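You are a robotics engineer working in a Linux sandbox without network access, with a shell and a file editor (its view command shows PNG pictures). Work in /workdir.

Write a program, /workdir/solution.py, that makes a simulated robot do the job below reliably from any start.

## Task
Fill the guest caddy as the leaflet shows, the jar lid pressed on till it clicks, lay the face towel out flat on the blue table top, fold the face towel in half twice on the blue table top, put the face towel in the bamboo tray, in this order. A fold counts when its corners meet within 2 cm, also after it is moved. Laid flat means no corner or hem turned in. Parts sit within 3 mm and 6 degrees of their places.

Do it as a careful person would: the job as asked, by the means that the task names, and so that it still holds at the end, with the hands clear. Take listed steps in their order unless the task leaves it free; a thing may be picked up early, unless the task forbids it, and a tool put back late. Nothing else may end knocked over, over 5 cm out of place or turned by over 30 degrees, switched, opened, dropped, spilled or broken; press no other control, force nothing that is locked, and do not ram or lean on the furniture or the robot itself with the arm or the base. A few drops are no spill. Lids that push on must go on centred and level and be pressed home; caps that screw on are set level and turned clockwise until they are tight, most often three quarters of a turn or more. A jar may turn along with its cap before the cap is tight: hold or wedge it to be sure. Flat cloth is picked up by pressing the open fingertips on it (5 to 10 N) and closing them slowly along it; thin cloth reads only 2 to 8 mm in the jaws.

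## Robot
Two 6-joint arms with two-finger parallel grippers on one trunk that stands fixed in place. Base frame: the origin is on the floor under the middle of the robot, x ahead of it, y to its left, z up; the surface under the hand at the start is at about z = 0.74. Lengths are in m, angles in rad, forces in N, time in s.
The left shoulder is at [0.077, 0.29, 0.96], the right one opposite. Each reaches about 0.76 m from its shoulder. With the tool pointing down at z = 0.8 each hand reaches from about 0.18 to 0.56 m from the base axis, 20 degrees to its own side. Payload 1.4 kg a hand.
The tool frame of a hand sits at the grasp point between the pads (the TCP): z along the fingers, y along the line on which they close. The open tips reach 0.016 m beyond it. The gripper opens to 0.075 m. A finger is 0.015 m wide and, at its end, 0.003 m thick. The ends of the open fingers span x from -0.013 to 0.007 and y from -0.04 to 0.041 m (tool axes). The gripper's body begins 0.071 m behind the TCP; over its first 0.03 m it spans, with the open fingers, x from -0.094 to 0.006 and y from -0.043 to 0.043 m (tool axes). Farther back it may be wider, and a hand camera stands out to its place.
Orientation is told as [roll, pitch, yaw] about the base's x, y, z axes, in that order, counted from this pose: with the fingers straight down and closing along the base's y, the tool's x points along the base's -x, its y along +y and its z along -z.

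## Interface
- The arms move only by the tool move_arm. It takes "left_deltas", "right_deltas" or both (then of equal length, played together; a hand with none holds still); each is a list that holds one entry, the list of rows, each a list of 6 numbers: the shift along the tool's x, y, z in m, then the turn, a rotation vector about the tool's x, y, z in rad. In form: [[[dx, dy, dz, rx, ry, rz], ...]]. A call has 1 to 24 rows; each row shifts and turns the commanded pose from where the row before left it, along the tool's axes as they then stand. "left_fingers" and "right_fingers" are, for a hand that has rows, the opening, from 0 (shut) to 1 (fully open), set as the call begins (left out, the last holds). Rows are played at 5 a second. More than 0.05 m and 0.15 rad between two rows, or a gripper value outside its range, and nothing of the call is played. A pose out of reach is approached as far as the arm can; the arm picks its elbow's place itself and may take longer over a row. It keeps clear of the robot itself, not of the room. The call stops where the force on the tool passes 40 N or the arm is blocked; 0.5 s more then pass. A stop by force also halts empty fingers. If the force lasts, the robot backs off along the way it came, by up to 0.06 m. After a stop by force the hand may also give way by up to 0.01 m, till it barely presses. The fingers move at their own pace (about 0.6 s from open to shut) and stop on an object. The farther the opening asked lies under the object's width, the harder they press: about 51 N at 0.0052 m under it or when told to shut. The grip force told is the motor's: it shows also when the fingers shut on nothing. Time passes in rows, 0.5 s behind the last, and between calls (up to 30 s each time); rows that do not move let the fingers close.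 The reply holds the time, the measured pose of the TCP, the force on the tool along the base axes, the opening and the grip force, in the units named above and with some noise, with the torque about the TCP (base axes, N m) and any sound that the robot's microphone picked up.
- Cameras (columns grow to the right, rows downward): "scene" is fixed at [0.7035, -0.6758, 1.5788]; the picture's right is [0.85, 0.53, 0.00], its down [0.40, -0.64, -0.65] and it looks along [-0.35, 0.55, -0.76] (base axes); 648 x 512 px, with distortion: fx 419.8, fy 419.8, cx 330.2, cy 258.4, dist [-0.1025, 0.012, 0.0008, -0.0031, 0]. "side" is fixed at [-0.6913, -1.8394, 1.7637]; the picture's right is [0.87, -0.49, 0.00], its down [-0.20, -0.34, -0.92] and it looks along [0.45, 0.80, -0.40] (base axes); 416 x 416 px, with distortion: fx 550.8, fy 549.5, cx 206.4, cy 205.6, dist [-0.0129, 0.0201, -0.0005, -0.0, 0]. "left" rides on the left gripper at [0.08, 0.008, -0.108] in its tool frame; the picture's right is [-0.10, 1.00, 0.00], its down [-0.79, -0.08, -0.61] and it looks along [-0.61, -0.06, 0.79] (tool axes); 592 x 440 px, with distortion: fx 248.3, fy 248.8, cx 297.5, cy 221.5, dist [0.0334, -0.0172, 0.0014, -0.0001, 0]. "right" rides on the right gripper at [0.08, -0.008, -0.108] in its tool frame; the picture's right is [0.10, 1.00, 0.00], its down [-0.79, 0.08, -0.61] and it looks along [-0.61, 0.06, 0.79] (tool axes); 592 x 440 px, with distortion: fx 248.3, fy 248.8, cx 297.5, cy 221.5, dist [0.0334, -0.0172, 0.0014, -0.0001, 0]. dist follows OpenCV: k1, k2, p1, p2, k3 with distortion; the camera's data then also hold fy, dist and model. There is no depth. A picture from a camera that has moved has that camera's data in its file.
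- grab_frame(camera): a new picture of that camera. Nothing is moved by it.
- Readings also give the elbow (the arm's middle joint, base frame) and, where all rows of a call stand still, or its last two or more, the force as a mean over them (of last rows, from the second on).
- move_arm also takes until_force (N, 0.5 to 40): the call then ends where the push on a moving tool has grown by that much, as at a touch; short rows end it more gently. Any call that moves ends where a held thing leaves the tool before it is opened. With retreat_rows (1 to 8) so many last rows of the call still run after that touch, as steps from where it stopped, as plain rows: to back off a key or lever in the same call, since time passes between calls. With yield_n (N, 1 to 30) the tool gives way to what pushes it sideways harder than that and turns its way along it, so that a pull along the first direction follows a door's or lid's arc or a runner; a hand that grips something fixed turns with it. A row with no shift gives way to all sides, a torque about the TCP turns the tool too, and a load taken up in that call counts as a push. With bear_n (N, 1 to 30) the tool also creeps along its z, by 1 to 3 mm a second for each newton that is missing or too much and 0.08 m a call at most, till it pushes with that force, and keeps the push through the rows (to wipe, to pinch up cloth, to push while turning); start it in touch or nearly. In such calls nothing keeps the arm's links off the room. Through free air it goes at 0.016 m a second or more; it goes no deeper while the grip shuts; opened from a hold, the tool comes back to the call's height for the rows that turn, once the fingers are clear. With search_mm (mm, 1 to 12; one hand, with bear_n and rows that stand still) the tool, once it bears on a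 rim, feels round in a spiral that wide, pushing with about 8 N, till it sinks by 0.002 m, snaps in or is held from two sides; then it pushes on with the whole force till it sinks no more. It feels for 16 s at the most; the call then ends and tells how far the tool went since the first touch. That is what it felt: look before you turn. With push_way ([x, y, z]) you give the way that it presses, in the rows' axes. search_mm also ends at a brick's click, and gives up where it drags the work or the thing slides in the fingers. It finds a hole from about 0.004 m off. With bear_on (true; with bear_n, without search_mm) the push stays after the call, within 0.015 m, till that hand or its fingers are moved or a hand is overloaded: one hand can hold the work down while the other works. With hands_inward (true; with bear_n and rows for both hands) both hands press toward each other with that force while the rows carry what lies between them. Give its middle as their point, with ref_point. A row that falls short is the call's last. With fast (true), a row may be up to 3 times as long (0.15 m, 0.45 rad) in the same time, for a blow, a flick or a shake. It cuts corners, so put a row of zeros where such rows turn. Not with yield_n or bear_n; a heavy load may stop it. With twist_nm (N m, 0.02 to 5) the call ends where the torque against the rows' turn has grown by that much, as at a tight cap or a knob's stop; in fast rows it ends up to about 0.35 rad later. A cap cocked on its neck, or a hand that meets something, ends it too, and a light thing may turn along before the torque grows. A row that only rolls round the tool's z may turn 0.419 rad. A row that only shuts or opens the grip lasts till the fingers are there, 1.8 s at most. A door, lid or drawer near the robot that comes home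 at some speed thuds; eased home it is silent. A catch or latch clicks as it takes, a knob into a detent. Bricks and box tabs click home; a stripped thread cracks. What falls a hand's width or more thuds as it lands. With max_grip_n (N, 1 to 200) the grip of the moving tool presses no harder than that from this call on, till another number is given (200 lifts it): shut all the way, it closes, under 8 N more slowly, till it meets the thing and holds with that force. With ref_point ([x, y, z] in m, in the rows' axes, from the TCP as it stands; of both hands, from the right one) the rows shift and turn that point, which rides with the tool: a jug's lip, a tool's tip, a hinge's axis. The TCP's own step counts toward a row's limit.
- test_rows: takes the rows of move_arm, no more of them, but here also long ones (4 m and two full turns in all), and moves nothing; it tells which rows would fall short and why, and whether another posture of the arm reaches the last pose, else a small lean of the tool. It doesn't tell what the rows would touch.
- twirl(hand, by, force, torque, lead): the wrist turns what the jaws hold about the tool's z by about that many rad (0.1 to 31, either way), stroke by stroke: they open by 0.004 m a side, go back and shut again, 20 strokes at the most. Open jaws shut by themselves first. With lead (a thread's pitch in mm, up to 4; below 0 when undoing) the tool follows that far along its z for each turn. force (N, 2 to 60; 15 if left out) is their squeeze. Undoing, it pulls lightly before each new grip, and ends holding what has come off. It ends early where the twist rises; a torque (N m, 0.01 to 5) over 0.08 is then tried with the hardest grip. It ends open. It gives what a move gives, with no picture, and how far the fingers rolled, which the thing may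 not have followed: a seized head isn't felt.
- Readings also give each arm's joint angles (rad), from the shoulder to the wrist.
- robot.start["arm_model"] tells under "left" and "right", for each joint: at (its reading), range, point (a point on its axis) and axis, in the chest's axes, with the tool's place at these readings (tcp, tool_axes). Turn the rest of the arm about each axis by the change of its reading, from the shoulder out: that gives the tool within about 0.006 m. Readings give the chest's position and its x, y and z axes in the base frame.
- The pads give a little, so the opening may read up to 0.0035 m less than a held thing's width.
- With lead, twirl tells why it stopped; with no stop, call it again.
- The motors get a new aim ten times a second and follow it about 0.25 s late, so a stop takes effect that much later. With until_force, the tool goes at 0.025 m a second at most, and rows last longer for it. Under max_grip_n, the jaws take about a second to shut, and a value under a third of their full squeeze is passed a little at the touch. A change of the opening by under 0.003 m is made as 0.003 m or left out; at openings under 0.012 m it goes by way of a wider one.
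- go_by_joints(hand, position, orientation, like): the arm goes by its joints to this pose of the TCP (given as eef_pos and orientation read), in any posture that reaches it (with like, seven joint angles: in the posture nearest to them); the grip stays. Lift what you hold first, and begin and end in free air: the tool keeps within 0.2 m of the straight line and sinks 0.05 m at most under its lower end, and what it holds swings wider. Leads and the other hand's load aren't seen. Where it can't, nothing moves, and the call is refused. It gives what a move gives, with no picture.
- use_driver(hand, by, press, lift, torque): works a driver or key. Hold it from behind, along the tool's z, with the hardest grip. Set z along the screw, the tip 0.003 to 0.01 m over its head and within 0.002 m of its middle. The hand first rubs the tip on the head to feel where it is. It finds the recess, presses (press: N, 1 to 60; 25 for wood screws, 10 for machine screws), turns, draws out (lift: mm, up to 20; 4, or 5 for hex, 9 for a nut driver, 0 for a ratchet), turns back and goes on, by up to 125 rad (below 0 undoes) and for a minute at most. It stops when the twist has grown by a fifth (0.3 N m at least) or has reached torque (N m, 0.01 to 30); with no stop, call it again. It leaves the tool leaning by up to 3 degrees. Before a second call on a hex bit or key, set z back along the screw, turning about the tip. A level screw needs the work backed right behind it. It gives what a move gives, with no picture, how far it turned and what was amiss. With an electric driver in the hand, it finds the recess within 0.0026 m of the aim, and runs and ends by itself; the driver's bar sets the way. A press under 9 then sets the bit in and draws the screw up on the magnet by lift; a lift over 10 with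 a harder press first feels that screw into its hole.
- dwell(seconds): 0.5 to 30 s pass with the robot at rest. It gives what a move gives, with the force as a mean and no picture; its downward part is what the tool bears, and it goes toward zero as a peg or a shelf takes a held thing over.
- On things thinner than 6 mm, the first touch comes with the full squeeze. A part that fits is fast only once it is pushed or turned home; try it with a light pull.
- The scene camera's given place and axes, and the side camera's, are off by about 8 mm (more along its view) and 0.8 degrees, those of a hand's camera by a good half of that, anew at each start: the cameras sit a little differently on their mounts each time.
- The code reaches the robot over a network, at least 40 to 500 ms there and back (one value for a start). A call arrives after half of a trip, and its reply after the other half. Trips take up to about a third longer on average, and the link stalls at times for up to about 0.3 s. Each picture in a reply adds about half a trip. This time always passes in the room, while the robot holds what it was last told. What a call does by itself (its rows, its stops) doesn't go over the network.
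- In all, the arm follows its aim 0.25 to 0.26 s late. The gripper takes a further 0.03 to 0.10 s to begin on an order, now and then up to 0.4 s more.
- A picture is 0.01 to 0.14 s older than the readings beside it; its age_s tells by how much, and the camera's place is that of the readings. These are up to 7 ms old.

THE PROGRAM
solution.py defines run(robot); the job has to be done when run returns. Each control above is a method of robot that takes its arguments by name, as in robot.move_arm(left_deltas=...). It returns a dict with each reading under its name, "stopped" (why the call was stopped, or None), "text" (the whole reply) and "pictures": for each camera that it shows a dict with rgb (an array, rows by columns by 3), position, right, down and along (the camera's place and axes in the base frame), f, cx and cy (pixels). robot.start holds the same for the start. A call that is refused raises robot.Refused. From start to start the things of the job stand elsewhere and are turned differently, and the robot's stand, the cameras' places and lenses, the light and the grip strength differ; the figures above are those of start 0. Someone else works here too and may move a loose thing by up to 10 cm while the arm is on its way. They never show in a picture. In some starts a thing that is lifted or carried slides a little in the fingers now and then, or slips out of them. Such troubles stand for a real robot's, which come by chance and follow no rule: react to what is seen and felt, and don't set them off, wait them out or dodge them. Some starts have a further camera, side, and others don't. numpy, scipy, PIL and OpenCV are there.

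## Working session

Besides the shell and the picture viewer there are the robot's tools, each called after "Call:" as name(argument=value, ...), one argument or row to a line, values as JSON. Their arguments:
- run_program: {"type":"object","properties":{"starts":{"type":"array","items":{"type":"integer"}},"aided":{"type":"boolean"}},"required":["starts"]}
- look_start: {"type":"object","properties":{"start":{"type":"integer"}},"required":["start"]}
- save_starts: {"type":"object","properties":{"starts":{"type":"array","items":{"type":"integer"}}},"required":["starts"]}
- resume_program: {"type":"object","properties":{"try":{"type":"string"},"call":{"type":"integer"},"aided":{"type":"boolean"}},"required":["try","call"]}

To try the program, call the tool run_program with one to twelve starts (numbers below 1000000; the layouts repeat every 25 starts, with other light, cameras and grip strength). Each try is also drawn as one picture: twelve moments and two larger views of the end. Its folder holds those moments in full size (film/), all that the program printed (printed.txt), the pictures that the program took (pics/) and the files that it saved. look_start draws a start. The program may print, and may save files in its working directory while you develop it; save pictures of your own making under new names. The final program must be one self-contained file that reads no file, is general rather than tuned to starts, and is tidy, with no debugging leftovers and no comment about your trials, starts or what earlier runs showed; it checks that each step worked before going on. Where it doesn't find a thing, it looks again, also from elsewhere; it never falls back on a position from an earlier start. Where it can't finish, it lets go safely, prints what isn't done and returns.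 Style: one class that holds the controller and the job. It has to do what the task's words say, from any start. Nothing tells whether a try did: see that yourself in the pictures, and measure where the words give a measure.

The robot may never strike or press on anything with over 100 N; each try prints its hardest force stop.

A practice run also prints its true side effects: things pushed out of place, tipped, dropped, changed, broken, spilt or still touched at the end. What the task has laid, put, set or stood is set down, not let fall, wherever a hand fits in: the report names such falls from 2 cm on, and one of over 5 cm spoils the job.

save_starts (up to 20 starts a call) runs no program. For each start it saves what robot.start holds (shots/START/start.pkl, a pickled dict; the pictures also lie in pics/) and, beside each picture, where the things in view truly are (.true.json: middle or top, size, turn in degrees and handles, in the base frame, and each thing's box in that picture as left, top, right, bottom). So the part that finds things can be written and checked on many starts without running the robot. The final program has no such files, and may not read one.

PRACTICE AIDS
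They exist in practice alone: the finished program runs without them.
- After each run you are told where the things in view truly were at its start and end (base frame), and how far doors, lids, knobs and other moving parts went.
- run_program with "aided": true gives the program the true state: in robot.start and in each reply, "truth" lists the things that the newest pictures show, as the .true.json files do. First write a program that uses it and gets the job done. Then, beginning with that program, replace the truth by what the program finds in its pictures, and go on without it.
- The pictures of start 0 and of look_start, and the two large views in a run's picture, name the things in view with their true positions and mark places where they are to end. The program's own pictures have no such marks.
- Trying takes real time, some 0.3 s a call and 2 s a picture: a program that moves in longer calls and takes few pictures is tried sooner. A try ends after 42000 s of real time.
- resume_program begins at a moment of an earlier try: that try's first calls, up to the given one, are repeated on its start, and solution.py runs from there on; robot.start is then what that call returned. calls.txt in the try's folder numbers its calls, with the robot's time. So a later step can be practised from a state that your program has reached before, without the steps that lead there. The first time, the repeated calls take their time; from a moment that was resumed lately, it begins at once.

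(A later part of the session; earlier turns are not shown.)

```bash
cd /workdir/dev; f(){ echo "== $1"; awk -F'[][ ]' -v a=$2 -v b=$3 '$2>=a && $2<=b' ../runs/050_start$1/log.txt | grep -v -E "SCENE|see_part" | sed -e 's/true rel seat/T/; s/est rel seat/E/; s/share/sh/' | cut -c1-175; }; f 5 14 96; f 10 12 60; sed -i 's/        for n in J.held: f=.*$//' t_ov.py; python t_ov.py 3 050_5:38:98 050_42:196 
```

```text
== 5
[14 24] plan_hold dish 0 {'pitch': 0.15, 'yaw': -0.167, 'put_yaw': -0.006, 'value': 0.013}
[16 29] fit_part dish [-3.5, -0.7, 0.0] -0.7deg sh 0.73 n 107 ['caddy']
[17 31] settle tries 0 err [0.1, 0.9, 2.3] from [0.1, 0.9, 2.3] 
[18 31] fit_part dish [-2.3, 1.0, 0.0] -0.4deg sh 0.79 n 116 []
[19 33] grip [(0.0517, 26.5)]
[22 37] see_held dish twist [4.0, 46.5, -0.1] [1.3, 0.0, -4.8] sh 0.87 n 97 ['caddy'] E [-3.2, 6.4, 31.2] T [-3.0, 6.5, 32.0] yaw 0 tilt 0
[26 42] settle tries 3 err [1.9, 0.2, 7.0] from [-2.8, 1.5, -6.2] T [1.0, 0.5, 28.0] yaw 0 tilt 2
[27 42] see_held dish twist [2.0, 10.3, 2.7] [0.3, -0.1, -0.3] sh 0.91 n 102 ['caddy'] E [1.9, -0.0, 28.9] T [1.0, 0.5, 28.0] yaw 0 tilt 2
[31 47] settle tries 3 err [2.7, 0.6, 4.0] from [-2.8, 0.0, -2.3] T [2.0, 0.5, 20.0] yaw 0 tilt 3
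[32 50] go press 4.0 err [-0.1, -1.0, 5.4] F [-4.   0.4  7.3] T [1.0, 0.5, 4.0] yaw 0 tilt 8
[33 52] go press 9.0 err [-0.8, 0.4, -3.3] F [ 4.2 -0.7 11.1] T [1.0, 0.5, 0.0] yaw 0 tilt 11
[34 52] goes_home dish True
[35 55] grip [(0.0615, 0.1)]
[37 56] fit_part dish [1.2, -1.7, 0.0] 1.2deg sh 0.54 n 58 ['caddy']
[37 56] check_seated DONE dish T [1.0, 0.5, 0.0] yaw 0 tilt 11 est [0.8, 0.3, 0.0] caddy [1.9, -1.5, 0.0] -0.8deg
[38 58] plan_hold soap 0 {'pitch': 0.45, 'yaw': 0.785, 'put_yaw': -0.014, 'value': 0.011}
[40 60] fit_part soap [4.9, 3.1, 0.0] -2.8deg sh 0.76 n 82 []
[40 60] plan_hold soap None None
[40 60] TROUBLE in pick no room to take the soap
[42 63] plan_hold mug 0 {'pitch': 0.0, 'yaw': -0.026, 'put_yaw': 0.007, 'value': 0.014}
[44 68] fit_part mug [5.1, 0.7, 0.0] sh 0.71 n 87 ['caddy']
[45 70] settle tries 0 err [-0.2, 1.2, -1.4] from [-0.2, 1.2, -1.4] 
[46 70] fit_part mug [4.3, 0.7, 0.0] sh 0.71 n 102 ['caddy']
[47 72] grip [(0.0517, 24.9)]
[50 78] go press 4.0 err [-3.2, -0.7, -1.9] F [-0.4  0.4  4.7] T [-150.0, -3.5, -8.0] yaw 20 tilt 0
[52 80] grip [(0.0626, 0.0)]
[53 82] set_down mug [3.4, -1.5, 0.0]
[53 82] make_room soap True
[55 83] plan_hold soap 1 {'pitch': 0.45, 'yaw': 0.544, 'put_yaw': -1.584, 'value': 0.005}
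[57 87] fit_part soap [5.0, 2.3, 0.0] -1.0deg sh 0.69 n 75 []
[59 90] settle tries 1 err [-0.5, 0.4, -0.6] from [0.4, -1.8, 3.6] 
[60 90] fit_part soap [4.7, 0.3, 0.0] -1.1deg sh 0.76 n 81 []
[61 93] grip [(0.0554, 24.7)]
[64 99] see_held soap twist [-3.8, 62.6, 9.4] [0.7, -0.1, -1.3] sh 0.88 n 74 [] E [-3.2, 1.0, 23.6] T [-5.0, 3.5, 23.0] yaw -1 tilt 1
[74 120] see_held soap twist [-0.6, 5.9, 2.4] [0.5, -0.0, -0.2] sh 0.87 n 71 [] E [0.4, 1.1, 23.5] T [-2.0, 4.5, 22.0] yaw 0 tilt 3
[84 140] see_held soap twist [0.0, 6.9, 1.5] [0.5, 0.0, -0.3] sh 0.85 n 70 [] E [-1.0, 2.3, 28.6] T [-3.0, 4.5, 27.0] yaw 0 tilt 3
== 10
[12 15] find ['caddy [-0.3, 2.2, 0.0] -0.1deg', 'tray [-3.2, -2.5, 0.0] -0.1deg', 'dish [1.6, 1.5, 0.0] -2.1deg', 'soap [1.8, 4.1, 0.0] 1.3deg', 'jar [1.0, 2.6, 0.0]', 'lid [-
[14 21] plan_hold dish 0 {'pitch': 0.0, 'yaw': -1.362, 'put_yaw': -0.003, 'value': 0.013}
[16 26] fit_part dish [-145.0, 55.7, 0.0] -85.0deg sh 0.65 n 30 []
[16 26] plan_hold dish None None
[16 26] TROUBLE in pick no room to take the dish
[18 29] plan_hold lid 0 {'pitch': 0.0, 'yaw': -1.959, 'put_yaw': 0.673, 'value': 0.012}
[20 42] fit_part lid [-0.8, 2.2, 0.0] sh 0.34 n 30 []
[20 42] plan_hold lid 0 {'pitch': 0.15, 'yaw': 0.801, 'put_yaw': 0.873, 'value': 0.012}
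[23 51] fit_part lid [0.9, 3.5, 0.0] sh 0.52 n 45 ['caddy']
[26 55] settle tries 2 err [0.9, 0.1, -0.3] from [-2.0, -0.1, 1.6] 
[27 55] fit_part lid [1.4, 3.7, 0.0] sh 0.77 n 67 []
[28 57] grip [(0.0442, 41.5)]
[31 63] go press 4.0 err [-1.2, -1.5, -0.3] F [-1.4 -0.7  8.2] T [-208.0, 144.5, -54.5] yaw 83 tilt 0
[33 66] grip [(0.0563, 0.0)]
[34 67] set_down lid [4.0, 4.2, 0.0]
[34 67] make_room dish True
[36 68] plan_hold bottle 0 {'pitch': 0.0, 'yaw': -0.091, 'put_yaw': -0.035, 'value': 0.014}
[38 79] fit_part bottle [-1.3, 1.8, 0.0] sh 0.74 n 67 ['caddy']
[39 81] settle tries 0 err [-0.0, -0.9, 2.6] from [-0.0, -0.9, 2.6] 
[40 81] fit_part bottle [-0.6, 2.2, 0.0] sh 0.69 n 87 ['caddy']
[41 84] grip [(0.0298, 24.1)]
[44 89] go press 4.0 err [-1.2, 0.3, 1.0] F [-1.3 -0.2  7.6] T [-204.0, 94.5, -8.0] yaw -67 tilt 0
[46 91] grip [(0.0419, 0.1)]
[47 93] set_down bottle [0.0, 2.5, 0.0]
[47 93] make_room dish True
[49 94] plan_hold bottle 0 {'pitch': 0.0, 'yaw': -0.035, 'put_yaw': -0.142, 'value': 0.014}
[51 104] fit_part bottle [0.8, 2.3, 0.0] sh 0.80 n 71 ['caddy']
[52 106] settle tries 0 err [-0.2, -0.8, 1.6] from [-0.2, -0.8, 1.6] 
[53 106] fit_part bottle [0.2, 2.2, 0.0] sh 0.72 n 91 []
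[54 109] grip [(0.0298, 24.3)]
[57 114] go press 4.0 err [-0.5, 0.8, -0.2] F [-0.1 -0.3  6.2] T [-145.0, 3.5, -8.0] yaw -73 tilt 0
[59 116] grip [(0.0416, 0.1)]
[60 118] set_down bottle [1.0, 2.6, 0.0]
[60 118] make_room dish TrueTraceback (most recent call last):
  File "/workdir/dev/t_ov.py", line 6, in <module>
    J,h,rr=restore(r,int(k),D); v=J.look(h)
           ~~~~~~~^^^^^^^^^^^^
  File "/workdir/dev/lib.py", line 69, in restore
    D=D or run_log(r); J=job_at(D,states(r),call)
                         ~~~~~~^^^^^^^^^^^^^^^^^^
  File "/workdir/dev/lib.py", line 65, in job_at
    J=GuestCaddyJob.__new__(GuestCaddyJob); vars(J).update(pickle.loads(S[k])); J.robot=Fake(D['start']); J.robot.r=D['calls'][k-1][2]; J.robot.reading=J.reading
                                                                        ~^^^
KeyError: 38
```

```bash
cd /workdir/dev; f(){ echo "== $1"; awk -F'[][ ]' -v a=$2 -v b=$3 '$2>=a && $2<=b' ../runs/050_start$1/log.txt | grep -v -E "SCENE" | sed -e 's/true rel seat/T/; s/est rel seat/E/; s/share/sh/' | cut -c1-175; }; f 42 128 160 | head -14; f 3 102 135 | head -12; python - <<'E'
import pickle,numpy as np
D=pickle.load(open('/workdir/runs/050_start19/log.pkl','rb'))
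for k in (48,49,71,72):
    n,kw,r=D['calls'][k-1]; print(k,r['left_eef_pos'],r['left_orientation'],len(kw['left_deltas'][0]))
for r in ('050_start42','050_start3'): print(sorted(pickle.load(open(f'/workdir/runs/{r}/states.pkl','rb')))[20:45])
E
```

```text
== 42
[134 200] see_part lid NOT FOUND
[142 214] see_part lid 0.60 z0.740
[142 214] find ['caddy [-2.3, 0.0, 0.0] 0.4deg', 'tray [0.9, -0.3, 0.0] 0.2deg', 'dish [-1.1, -0.5, 0.0] 0.4deg', 'soap [-3.1, -0.5, 0.0] 0.4deg', 'jar [-1.5, -0.5, 0.0]', 'bo
[142 214] plan_hold lid 0 {'pitch': -0.6, 'yaw': 0.056, 'put_yaw': 1.129, 'value': 0.009}
[144 218] see_part lid NOT FOUND
[144 218] fit_part spy error TypeError('<lambda>() takes 4 positional arguments but 5 were given')
[152 232] see_part lid NOT FOUND
[160 245] see_part lid NOT FOUND
== 3
[111 157] see_part jar NOT FOUND
[119 172] see_part jar NOT FOUND
[127 187] see_part jar 0.59 z0.740
[127 187] find ['caddy [-1.7, 3.0, 0.0] 0.2deg', 'tray [-1.8, -1.0, 0.0] 0.2deg', 'dish [-0.5, 2.5, 0.0] 0.2deg', 'soap [-1.5, 2.5, 0.0] 0.2deg', 'lid [-3.5, 2.8, 0.0]', 'bott
[127 187] plan_hold jar 0 {'pitch': 0.0, 'yaw': -0.108, 'put_yaw': -0.396, 'value': 0.013}
[129 193] see_part jar NOT FOUND
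[129 193] fit_part spy error TypeError('<lambda>() takes 4 positional arguments but 5 were given')
48 [0.3613, 0.1985, 0.8109] [0.002, -0.466, -1.492] 3
49 [0.3956, 0.1845, 0.8989] [-0.028, -0.398, -1.257] 19
71 [0.3323, 0.1638, 0.8069] [-0.016, -0.452, -0.644] 3
72 [0.3659, 0.1532, 0.8982] [-0.019, -0.433, -0.537] 13
[64, 69, 76, 79, 81, 92, 94, 96, 98, 100, 102, 104, 106, 108, 110, 112, 114, 116, 118, 120, 122, 124, 126, 128, 130]
[70, 74, 77, 81, 84, 90, 93, 95, 105, 107, 109, 111, 113, 115, 117, 119, 121, 123, 125, 127, 129, 131, 133, 135, 137]
```

```bash
cd /workdir/dev; cat t_raw.py | head -12; S=0.85 python t_raw.py 3 050_42:144:136:138 050_10:16 050_5:37 050_3:129:105:107:109
```

```text
from lib import *
cols=int(sys.argv[1]); ims=[]; S=float(os.environ.get('S',1.3))
for a in sys.argv[2:]:
    r,*ks=a.split(':'); D=run_log(r.replace('_','_start'))
    for k in ks:
        p=[list(c[2]['pictures'].values())[0] for c in D['calls'][:int(k)] if c[2].get('pictures')][-1]
        ims.append(cv2.putText(cv2.resize(bgr(p)[:340,100:500],None,fx=S,fy=S),r+':'+k,(5,20),0,.7,(0,0,255),2))
while len(ims)%cols: ims.append(ims[0]*0)
cv2.imwrite('/workdir/view/a.png',np.vstack([np.hstack(ims[i:i+cols]) for i in range(0,len(ims),cols)]))
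```

View /workdir/view/a.png

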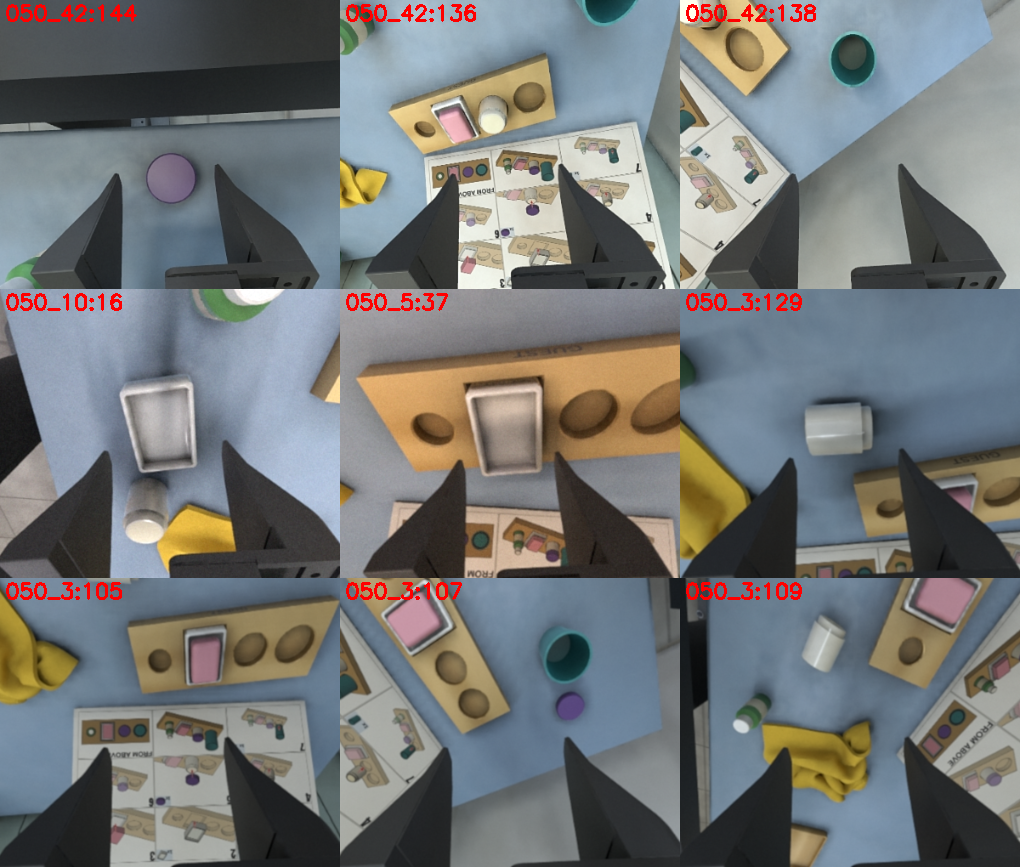

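```bash
cd /workdir/dev; cat > mk_held.py <<'E'
from lib import *
import re
out=[]
for r in sorted(glob.glob('/workdir/runs/049_start*')+glob.glob('/workdir/runs/05*_start*')):
    r=os.path.basename(r); L=open(f'/workdir/runs/{r}/log.txt').read()
    ks=re.findall(r'\[(\d+) \d+\] (see_held|grip) (\w+)?',L); first=[]; fresh=False
    for k,w,n in ks:
        if w=='grip': fresh=2
        elif fresh: first.append((int(k),n,fresh==2)); fresh-=1
    if not first: continue
    D=run_log(r); S=states(r)
    for k,n,f in first[:14]:
        kk=max(x for x in S if x<=k); J=job_at(D,S,kk)
        if D['calls'][kk-1][0]!='grab_frame' or n not in J.held: continue
        v=J.look('left'); T={NAMES.get(t['name']):t for t in J.robot.r['truth'] if 'centre' in t}
        if n not in T or 'caddy' not in T or 'caddy' not in v.landmarks: continue
        c=true_pose(T['caddy']); cad=J.things['caddy']
        centre=cad.p+cad.axes@((np.array(T[n]['centre'])-c[0])@c[1])
        h=J.held[n]
        if f: h0=h
        v.rgb=v.rgb.astype(np.uint8); v.masks={}
        for a in ('red','blue','light'): setattr(v,a,getattr(v,a).astype(np.float16))
        out.append(Record(r=r[:3]+'_'+r[9:],k=k,n=n,first=f,v=v,held=h0,hidden=J.covered(v,*SEATS),centre=centre,tilt=T[n]['tilt']))
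    del D
pickle.dump(out,open('/tmp/held.pkl','wb')); print(len(out))
E
python mk_held.py; cat > t_held.py <<'E'
from lib import *
H=pickle.load(open('/tmp/held.pkl','rb'))
for h in H:
    for a in ('rgb','red','blue','light'): setattr(h.v,a,getattr(h.v,a).astype(np.float32))
def fit(h,sp):
    v=h.v; turn=np.kron(np.eye(2),v.tool); v.masks={}
    f=fit_closely(v,h.n,v.tcp+v.tool@h.held.p,v.tool@h.held.axes,turn@np.diag(sp)**2@turn.T,h.hidden,(0,.004,-.004))
    fw=unit(at(-v.tool[:,0]+v.tool[:,2],0)); B=np.array([fw,np.cross(UP,fw),UP])
    return f,B@(f.p+f.axes[:,2]*SHAPES[h.n].size[2]/2-h.centre)*1000,(f.twist[:3]@v.tool)*1000
if __name__=='__main__':
  for n in SEATS:
    hs=[h for h in H if h.n==n and h.first and h.tilt<=1]
    for ty in (.06,.01):
        R=[fit(h,[.01+abs(h.held.plan.grip.aside),ty,.02,.003,.0007,.002]) for h in hs]
        E=np.array([r[1] for r in R]); T=np.array([r[2][1] for r in R])
        print(n,len(hs),ty,'err',E.mean(0).round(1),E.std(0).round(1),'tilt',T.mean().round(),T.std().round(),'count',np.mean([r[0].count for r in R]).round(),'minshare %.2f'%min(r[0].share for r in R))
E
python t_held.py
```

```text
176
dish 19 0.06 err [ 0.7 -0.2 -0.4] [0.4 0.3 0.6] tilt 10.0 24.0 count 95.0 minshare 0.78
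dish 19 0.01 err [ 0.7 -0.2 -0.3] [0.4 0.3 0.4] tilt 1.0 8.0 count 94.0 minshare 0.76
soap 34 0.06 err [ 1.3 -0.5 -0.9] [1.  0.4 0.8] tilt 21.0 14.0 count 61.0 minshare 0.76
soap 34 0.01 err [ 1.7 -0.6 -1.3] [1.2 0.4 0.6] tilt 5.0 5.0 count 60.0 minshare 0.72
jar 10 0.06 err [-0.3 -0.3 -0.8] [0.6 0.5 0.8] tilt -20.0 24.0 count 67.0 minshare 0.73
jar 10 0.01 err [ 0.1 -0.4 -1.4] [0.5 0.5 0.6] tilt -2.0 2.0 count 67.0 minshare 0.75
lid 7 0.06 err [ 2.8 -0.6 -3.5] [0.6 0.5 0.9] tilt 10.0 12.0 count 56.0 minshare 0.87
lid 7 0.01 err [ 2.9 -0.6 -3.7] [0.6 0.5 0.9] tilt 2.0 2.0 count 55.0 minshare 0.83
bottle 8 0.06 err [ 0.6  0.  -0.2] [1.4 0.5 1.5] tilt -14.0 14.0 count 64.0 minshare 0.71
bottle 8 0.01 err [ 1.1 -0.  -0.4] [1.8 0.5 1.5] tilt -2.0 2.0 count 63.0 minshare 0.71
mug 6 0.06 err [ 1.2 -0.4 -1.1] [0.5 0.5 0.7] tilt 19.0 10.0 count 106.0 minshare 0.78
mug 6 0.01 err [ 0.7 -0.4 -0.7] [0.4 0.5 0.6] tilt 8.0 4.0 count 106.0 minshare 0.75
```

```bash
cd /workdir/dev; python - <<'E'
import re,glob,pickle,numpy as np,json
R=[]
for f in glob.glob('/workdir/runs/050_start*/log.txt'):
    D=pickle.load(open(f.replace('log.txt','log.pkl'),'rb'))
    for l in open(f):
        m=re.search(r'\[(\d+) \d+\] settle tries (\d+) err \[(.*?)\] from \[(.*?)\]',l)
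        if m and 'true' in l and not ('start5/' in f and int(m[1])>90):
            r=[c[2] for c in D['calls'][:int(m[1])] if 'left_joint angles' in c[2]][-1]
            R.append([r['left_joint angles'][3],int(m[2]),*eval(m[3]),*eval(m[4])])
R=np.array(R)
for a,b in ((0,.5),(.5,.7),(.7,.9),(.9,1.1),(1.1,1.4),(1.4,3)):
    S=R[(R[:,0]>=a)&(R[:,0]<b)]
    if len(S): print(a,b,len(S),'tries %.1f'%S[:,1].mean(),'end xy',np.percentile(np.hypot(S[:,2],S[:,3]),[50,90]).round(1),'|z|',np.percentile(abs(S[:,4]),[50,90]).round(1),'begin',np.percentile(np.hypot(S[:,5],S[:,6]),[50,90]).round(1))
for t in D['start']['truth']: print(t['name'],t.get('size'))
E
cat > /tmp/t.py <<'E'
import sys; sys.path.insert(0,'/workdir/dev')
from t_lag import *
for r,a,b in (('050_start48',49,58),('050_start3',59,67),('050_start19',26,35)):
  print(r)
  for s in series(r):
    if a<=s.i<=b: print(s.i,len(s.aims)-1,'da',np.round((s.aims[-1]-s.aims[0])*1000).astype(int),'dq',np.round((s.q-s.q0)*1000).astype(int),'lag',np.round((s.aims[-1]-s.q)*1000).astype(int))
E
python /tmp/t.py
```

```text
0.7 0.9 11 tries 1.7 end xy [0.7 1.9] |z| [1.1 2.9] begin [1.2 3.2]
0.9 1.1 14 tries 2.0 end xy [0.6 1.6] |z| [0.5 3.9] begin [1.6 3.2]
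1.1 1.4 43 tries 1.9 end xy [0.5 1.2] |z| [0.7 2.1] begin [1.5 3.1]
1.4 3 58 tries 1.6 end xy [0.6 1.8] |z| [0.4 1.4] begin [1.3 2.7]
tooth mug [0.054, 0.054, 0.085]
balm jar [0.044, 0.043, 0.054]
soap dish [0.052, 0.072, 0.026]
lotion bottle [0.032, 0.031, 0.089]
guest soap [0.037, 0.056, 0.022]
jar lid [0.046, 0.046, 0.015]
face towel None
blue table top [1.2, 0.73]
bamboo tray [0.2, 0.2]
bamboo tray [0.21, 0.21, 0.022]
guest caddy [0.26, 0.096, 0.022]
leaflet [0.42, 0.193, 0.265]
050_start48
49 1 da [ -1 -17  30 -41  20   7] dq [ -1  -1  17 -28   9   8] lag [ -4  -7  16 -14   4   6]
50 3 da [  0 -10   8  -4  -9   2] dq [-1 -2  4 -4 -1 -1] lag [ -4 -16  20 -15  -4   8]
51 3 da [ 1 -3  4  0 -4  2] dq [  0  -2  21 -11  -2   2] lag [ -2 -17   3  -4  -6   9]
52 3 da [  3   2 -23  20   0   1] dq [ 1  0 -4  3 -1 -1] lag [  0 -16 -15  12  -5  11]
54 1 da [  1   8  10 -36   8  -9] dq [  1   1  -3 -16   2   1] lag [ 0 -9 -2 -8  1  1]
55 3 da [-4  3 12 11 -1 -7] dq [-2  0  0  2 -1  0] lag [-1 -5 10  1  0 -6]
56 3 da [ 4  3  4  2  1 -4] dq [ 0  0  2  1 -1 -7] lag [ 2 -2 11  3  2 -3]
57 3 da [  1  32  14 -46   6  12] dq [  2  15  22 -36   2   4] lag [ 1 15  4 -7  6  6]
58 3 da [0 0 0 0 0 0] dq [-1  1 -1  1  0  0] lag [ 2 14  5 -8  6  6]
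050_start3
59 1 da [ 22 -38  39 -35  56  33] dq [ 11 -11  33 -42  39  33] lag [  7 -16  -4  -2   5   7]
60 3 da [  4  -4 -14  18  -6  -5] dq [ 8 -3 -2  6 -2  0] lag [  3 -17 -16  10   1   2]
61 3 da [-8 -1 -6  2  1 -4] dq [ -3  -1 -19   6   1   0] lag [ -1 -17  -3   7   1  -1]
62 3 da [ -1   0  16 -14  -4  -3] dq [-2  0  6 -3  0 -1] lag [  0 -16   7  -4  -3  -4]
64 1 da [ 25 -11  23 -32  47  40] dq [ 17 -10  26 -25  39  27] lag [  8 -18   4 -12   5   9]
65 3 da [ 3 -4  2 -5 -4  1] dq [ 6 -1  2 -5 -1  2] lag [  6 -21   5 -12   2   8]
66 3 da [-7 -3  1  0  1 -3] dq [-3 -1 -1  1  0 -1] lag [  1 -24   6 -14   3   6]
67 3 da [  3  58   8 -30   1   1] dq [  2  22   9 -35   2   0] lag [  3  12   5 -10   1   7]
050_start19
27 1 da [ -3 -37  69 -51 -15   3] dq [ -3  -4  42 -28  -5   6] lag [ -5 -33  32 -27  -8   2]
28 3 da [ -4 -12  23 -18   0 -14] dq [ -4 -15  45 -31   0  -1] lag [ -5 -30  10 -13  -9 -10]
29 3 da [  1   9 -31  24  -1  -4] dq [  0   0 -13  11   2  -3] lag [ -4 -21  -8   0 -11 -11]
30 3 da [ 0  8 -8  6 -3 -1] dq [-1 -4 11 -5 -5 -2] lag [ -4  -9 -27  11  -9 -10]
32 1 da [  2 -22  59 -48  16  11] dq [  0  -4  32 -27   4   2] lag [ -2 -27   1 -11   4  -1]
33 3 da [ -1  -4 -14   5  -2  -1] dq [ -1  -4 -19   9   2   0] lag [ -3 -27   5 -15   1  -2]
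34 3 da [ 0  3 10 -7 -8  0] dq [-1  3  6 -8 -4 -2] lag [ -2 -27   9 -14  -3   0]
35 8 da [  3  77  55 -51   9   9] dq [  2   6  43 -55   6   2] lag [  0  44  21 -10   1   7]
```

```bash
cd /workdir/dev; python - <<'E'
import re,glob,collections
R=collections.defaultdict(list)
for f in glob.glob('/workdir/runs/050_start*/log.txt')+glob.glob('/workdir/runs/049_start*/log.txt'):
    P=[]
    for l in open(f):
        m=re.search(r'go press (\S+) err \[(.*?)\]',l)
        if m: P.append((float(m[1]),eval(m[2])[2]))
        if 'set_down' in l: P=[]
        m=re.search(r'goes_home (\w+) (\w+)',l)
        if m:
            if P and m[1]!='soap': R[m[1]].append(' '.join('%.1f'%z for _,z in P)+('' if m[2]=='True' else 'F'))
            P=[]
for n,v in R.items(): print(n,' | '.join(v))
E
cat > /tmp/t.py <<'E'
import sys; sys.path.insert(0,'/workdir/dev')
from lib import *
import re
for r in ('050_start5','050_start19','050_start2','050_start18','050_start24','050_start37','050_start48'):
    L=open(f'/workdir/runs/{r}/log.txt').read(); k=int(re.search(r'\[(\d+) \d+\] check_seated DONE dish',L)[1])
    J,h,rr=restore(r,k); v=J.look(h); s=J.things['dish']=J.seat('dish'); lk,hid=J.appearance(v,'dish',s.p[2]); o=[]
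    for t in (.004,.1):
        f=fit_closely(v,lk,s.p,s.axes,np.diag([t,t,.1,.004,.004,.0007+t/30])**2,hid); o.append((round(f.share,2),f.count,np.round(f.twist*1000)))
    print(r,*o)
J,h,rr=restore('050_start42',144); v=J.look(h); c=project(v,J.things['lid'].p+.015*UP).astype(int); print(J.table[h],[np.percentile(x[c[1]-12:c[1]+12,c[0]-12:c[0]+12],[5,50,95]) for x in (v.red,v.blue,v.light)],[np.median(x[c[1]-12:c[1]+12,c[0]+35:c[0]+45]) for x in (v.red,v.blue,v.light)])
E
python /tmp/t.py
```

```text
dish -1.2 | -2.8 | -2.5 | 5.4 -3.3 | 6.6 -1.6 | 3.9 | -0.6 | 0.3 | -1.4 | -1.5 | 0.2 | -2.4 | -0.8 | -1.9 | -0.6 | -0.8 | -1.0 | -1.2 | -1.3 | -1.1 | -2.5
jar -0.0 | -2.1 | -1.1 | -2.3 | 8.6 -0.1F | 8.1 -0.6F | 8.7 -0.7F | 8.7 -0.7F | 9.0 -0.2F | 7.9 -0.0F | 11.7 -0.0F | -0.4 | -1.2 | -0.7 | 9.2 -10.9 | 10.5 -0.3F | 12.0 -0.3F | -0.7
lid -4.3 -1.8 -1.8 | -4.4 -4.1 | -4.5 -2.3 | -4.2 -1.0 -1.3 | -4.3 -1.0 -1.5 | -3.8 -0.9 -1.6 | 3.6 -9.6 | 2.1 -1.8 -2.0 -2.6 -12.0
bottle -1.0 | -2.4 | 0.5 | 13.2 -0.0F | 0.1 | 0.3 | -1.3 | -2.7 | -0.9
mug -1.7 | 7.3 -1.0F | -5.0 | -1.2 | -1.4 | -0.9 | -1.3 | -2.2
050_start5 (np.float64(0.55), 59, array([-0., -0., 34.,  1.,  0.,  2.])) (np.float64(1.0), 107, array([  -5., -173.,    2.,    4.,   -0.,    7.]))
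050_start19 (np.float64(0.67), 47, array([  0.,   0., 112.,  -0.,  -3.,   0.])) (np.float64(1.0), 69, array([  0., 185.,   4.,  -1.,  -1.,   5.]))
050_start2 (np.float64(0.99), 106, array([-0.,  1., -1., -0.,  0., -0.])) (np.float64(0.99), 106, array([-3., 15., -1., -0.,  0., -0.]))
050_start18 (np.float64(0.91), 97, array([ 0., -0., -0., -1., -0., -0.])) (np.float64(1.0), 107, array([ 3., 32., -1., -1.,  0., -1.]))
050_start24 (np.float64(0.99), 105, array([-0.,  1., -5., -0., -1., -0.])) (np.float64(1.0), 106, array([-4., 14., -7., -0., -1., -0.]))
050_start37 (np.float64(0.56), 59, array([ 0., -0.,  6.,  0.,  0.,  1.])) (np.float64(0.97), 103, array([  2., 198.,   7.,  -3.,  -0.,   7.]))
050_start48 (np.float64(0.93), 99, array([ 0.,  0., -2., -1.,  0., -0.])) (np.float64(0.99), 105, array([-1., 26., -3., -0.,  0., -1.]))
[152.12 175.48 192.07] [array([0.24, 0.26, 0.27]), array([0.05, 0.08, 0.11]), array([-0.49, -0.43, -0.36])] [np.float32(0.049760625), np.float32(-0.048836485), np.float32(-0.5117566)]
```

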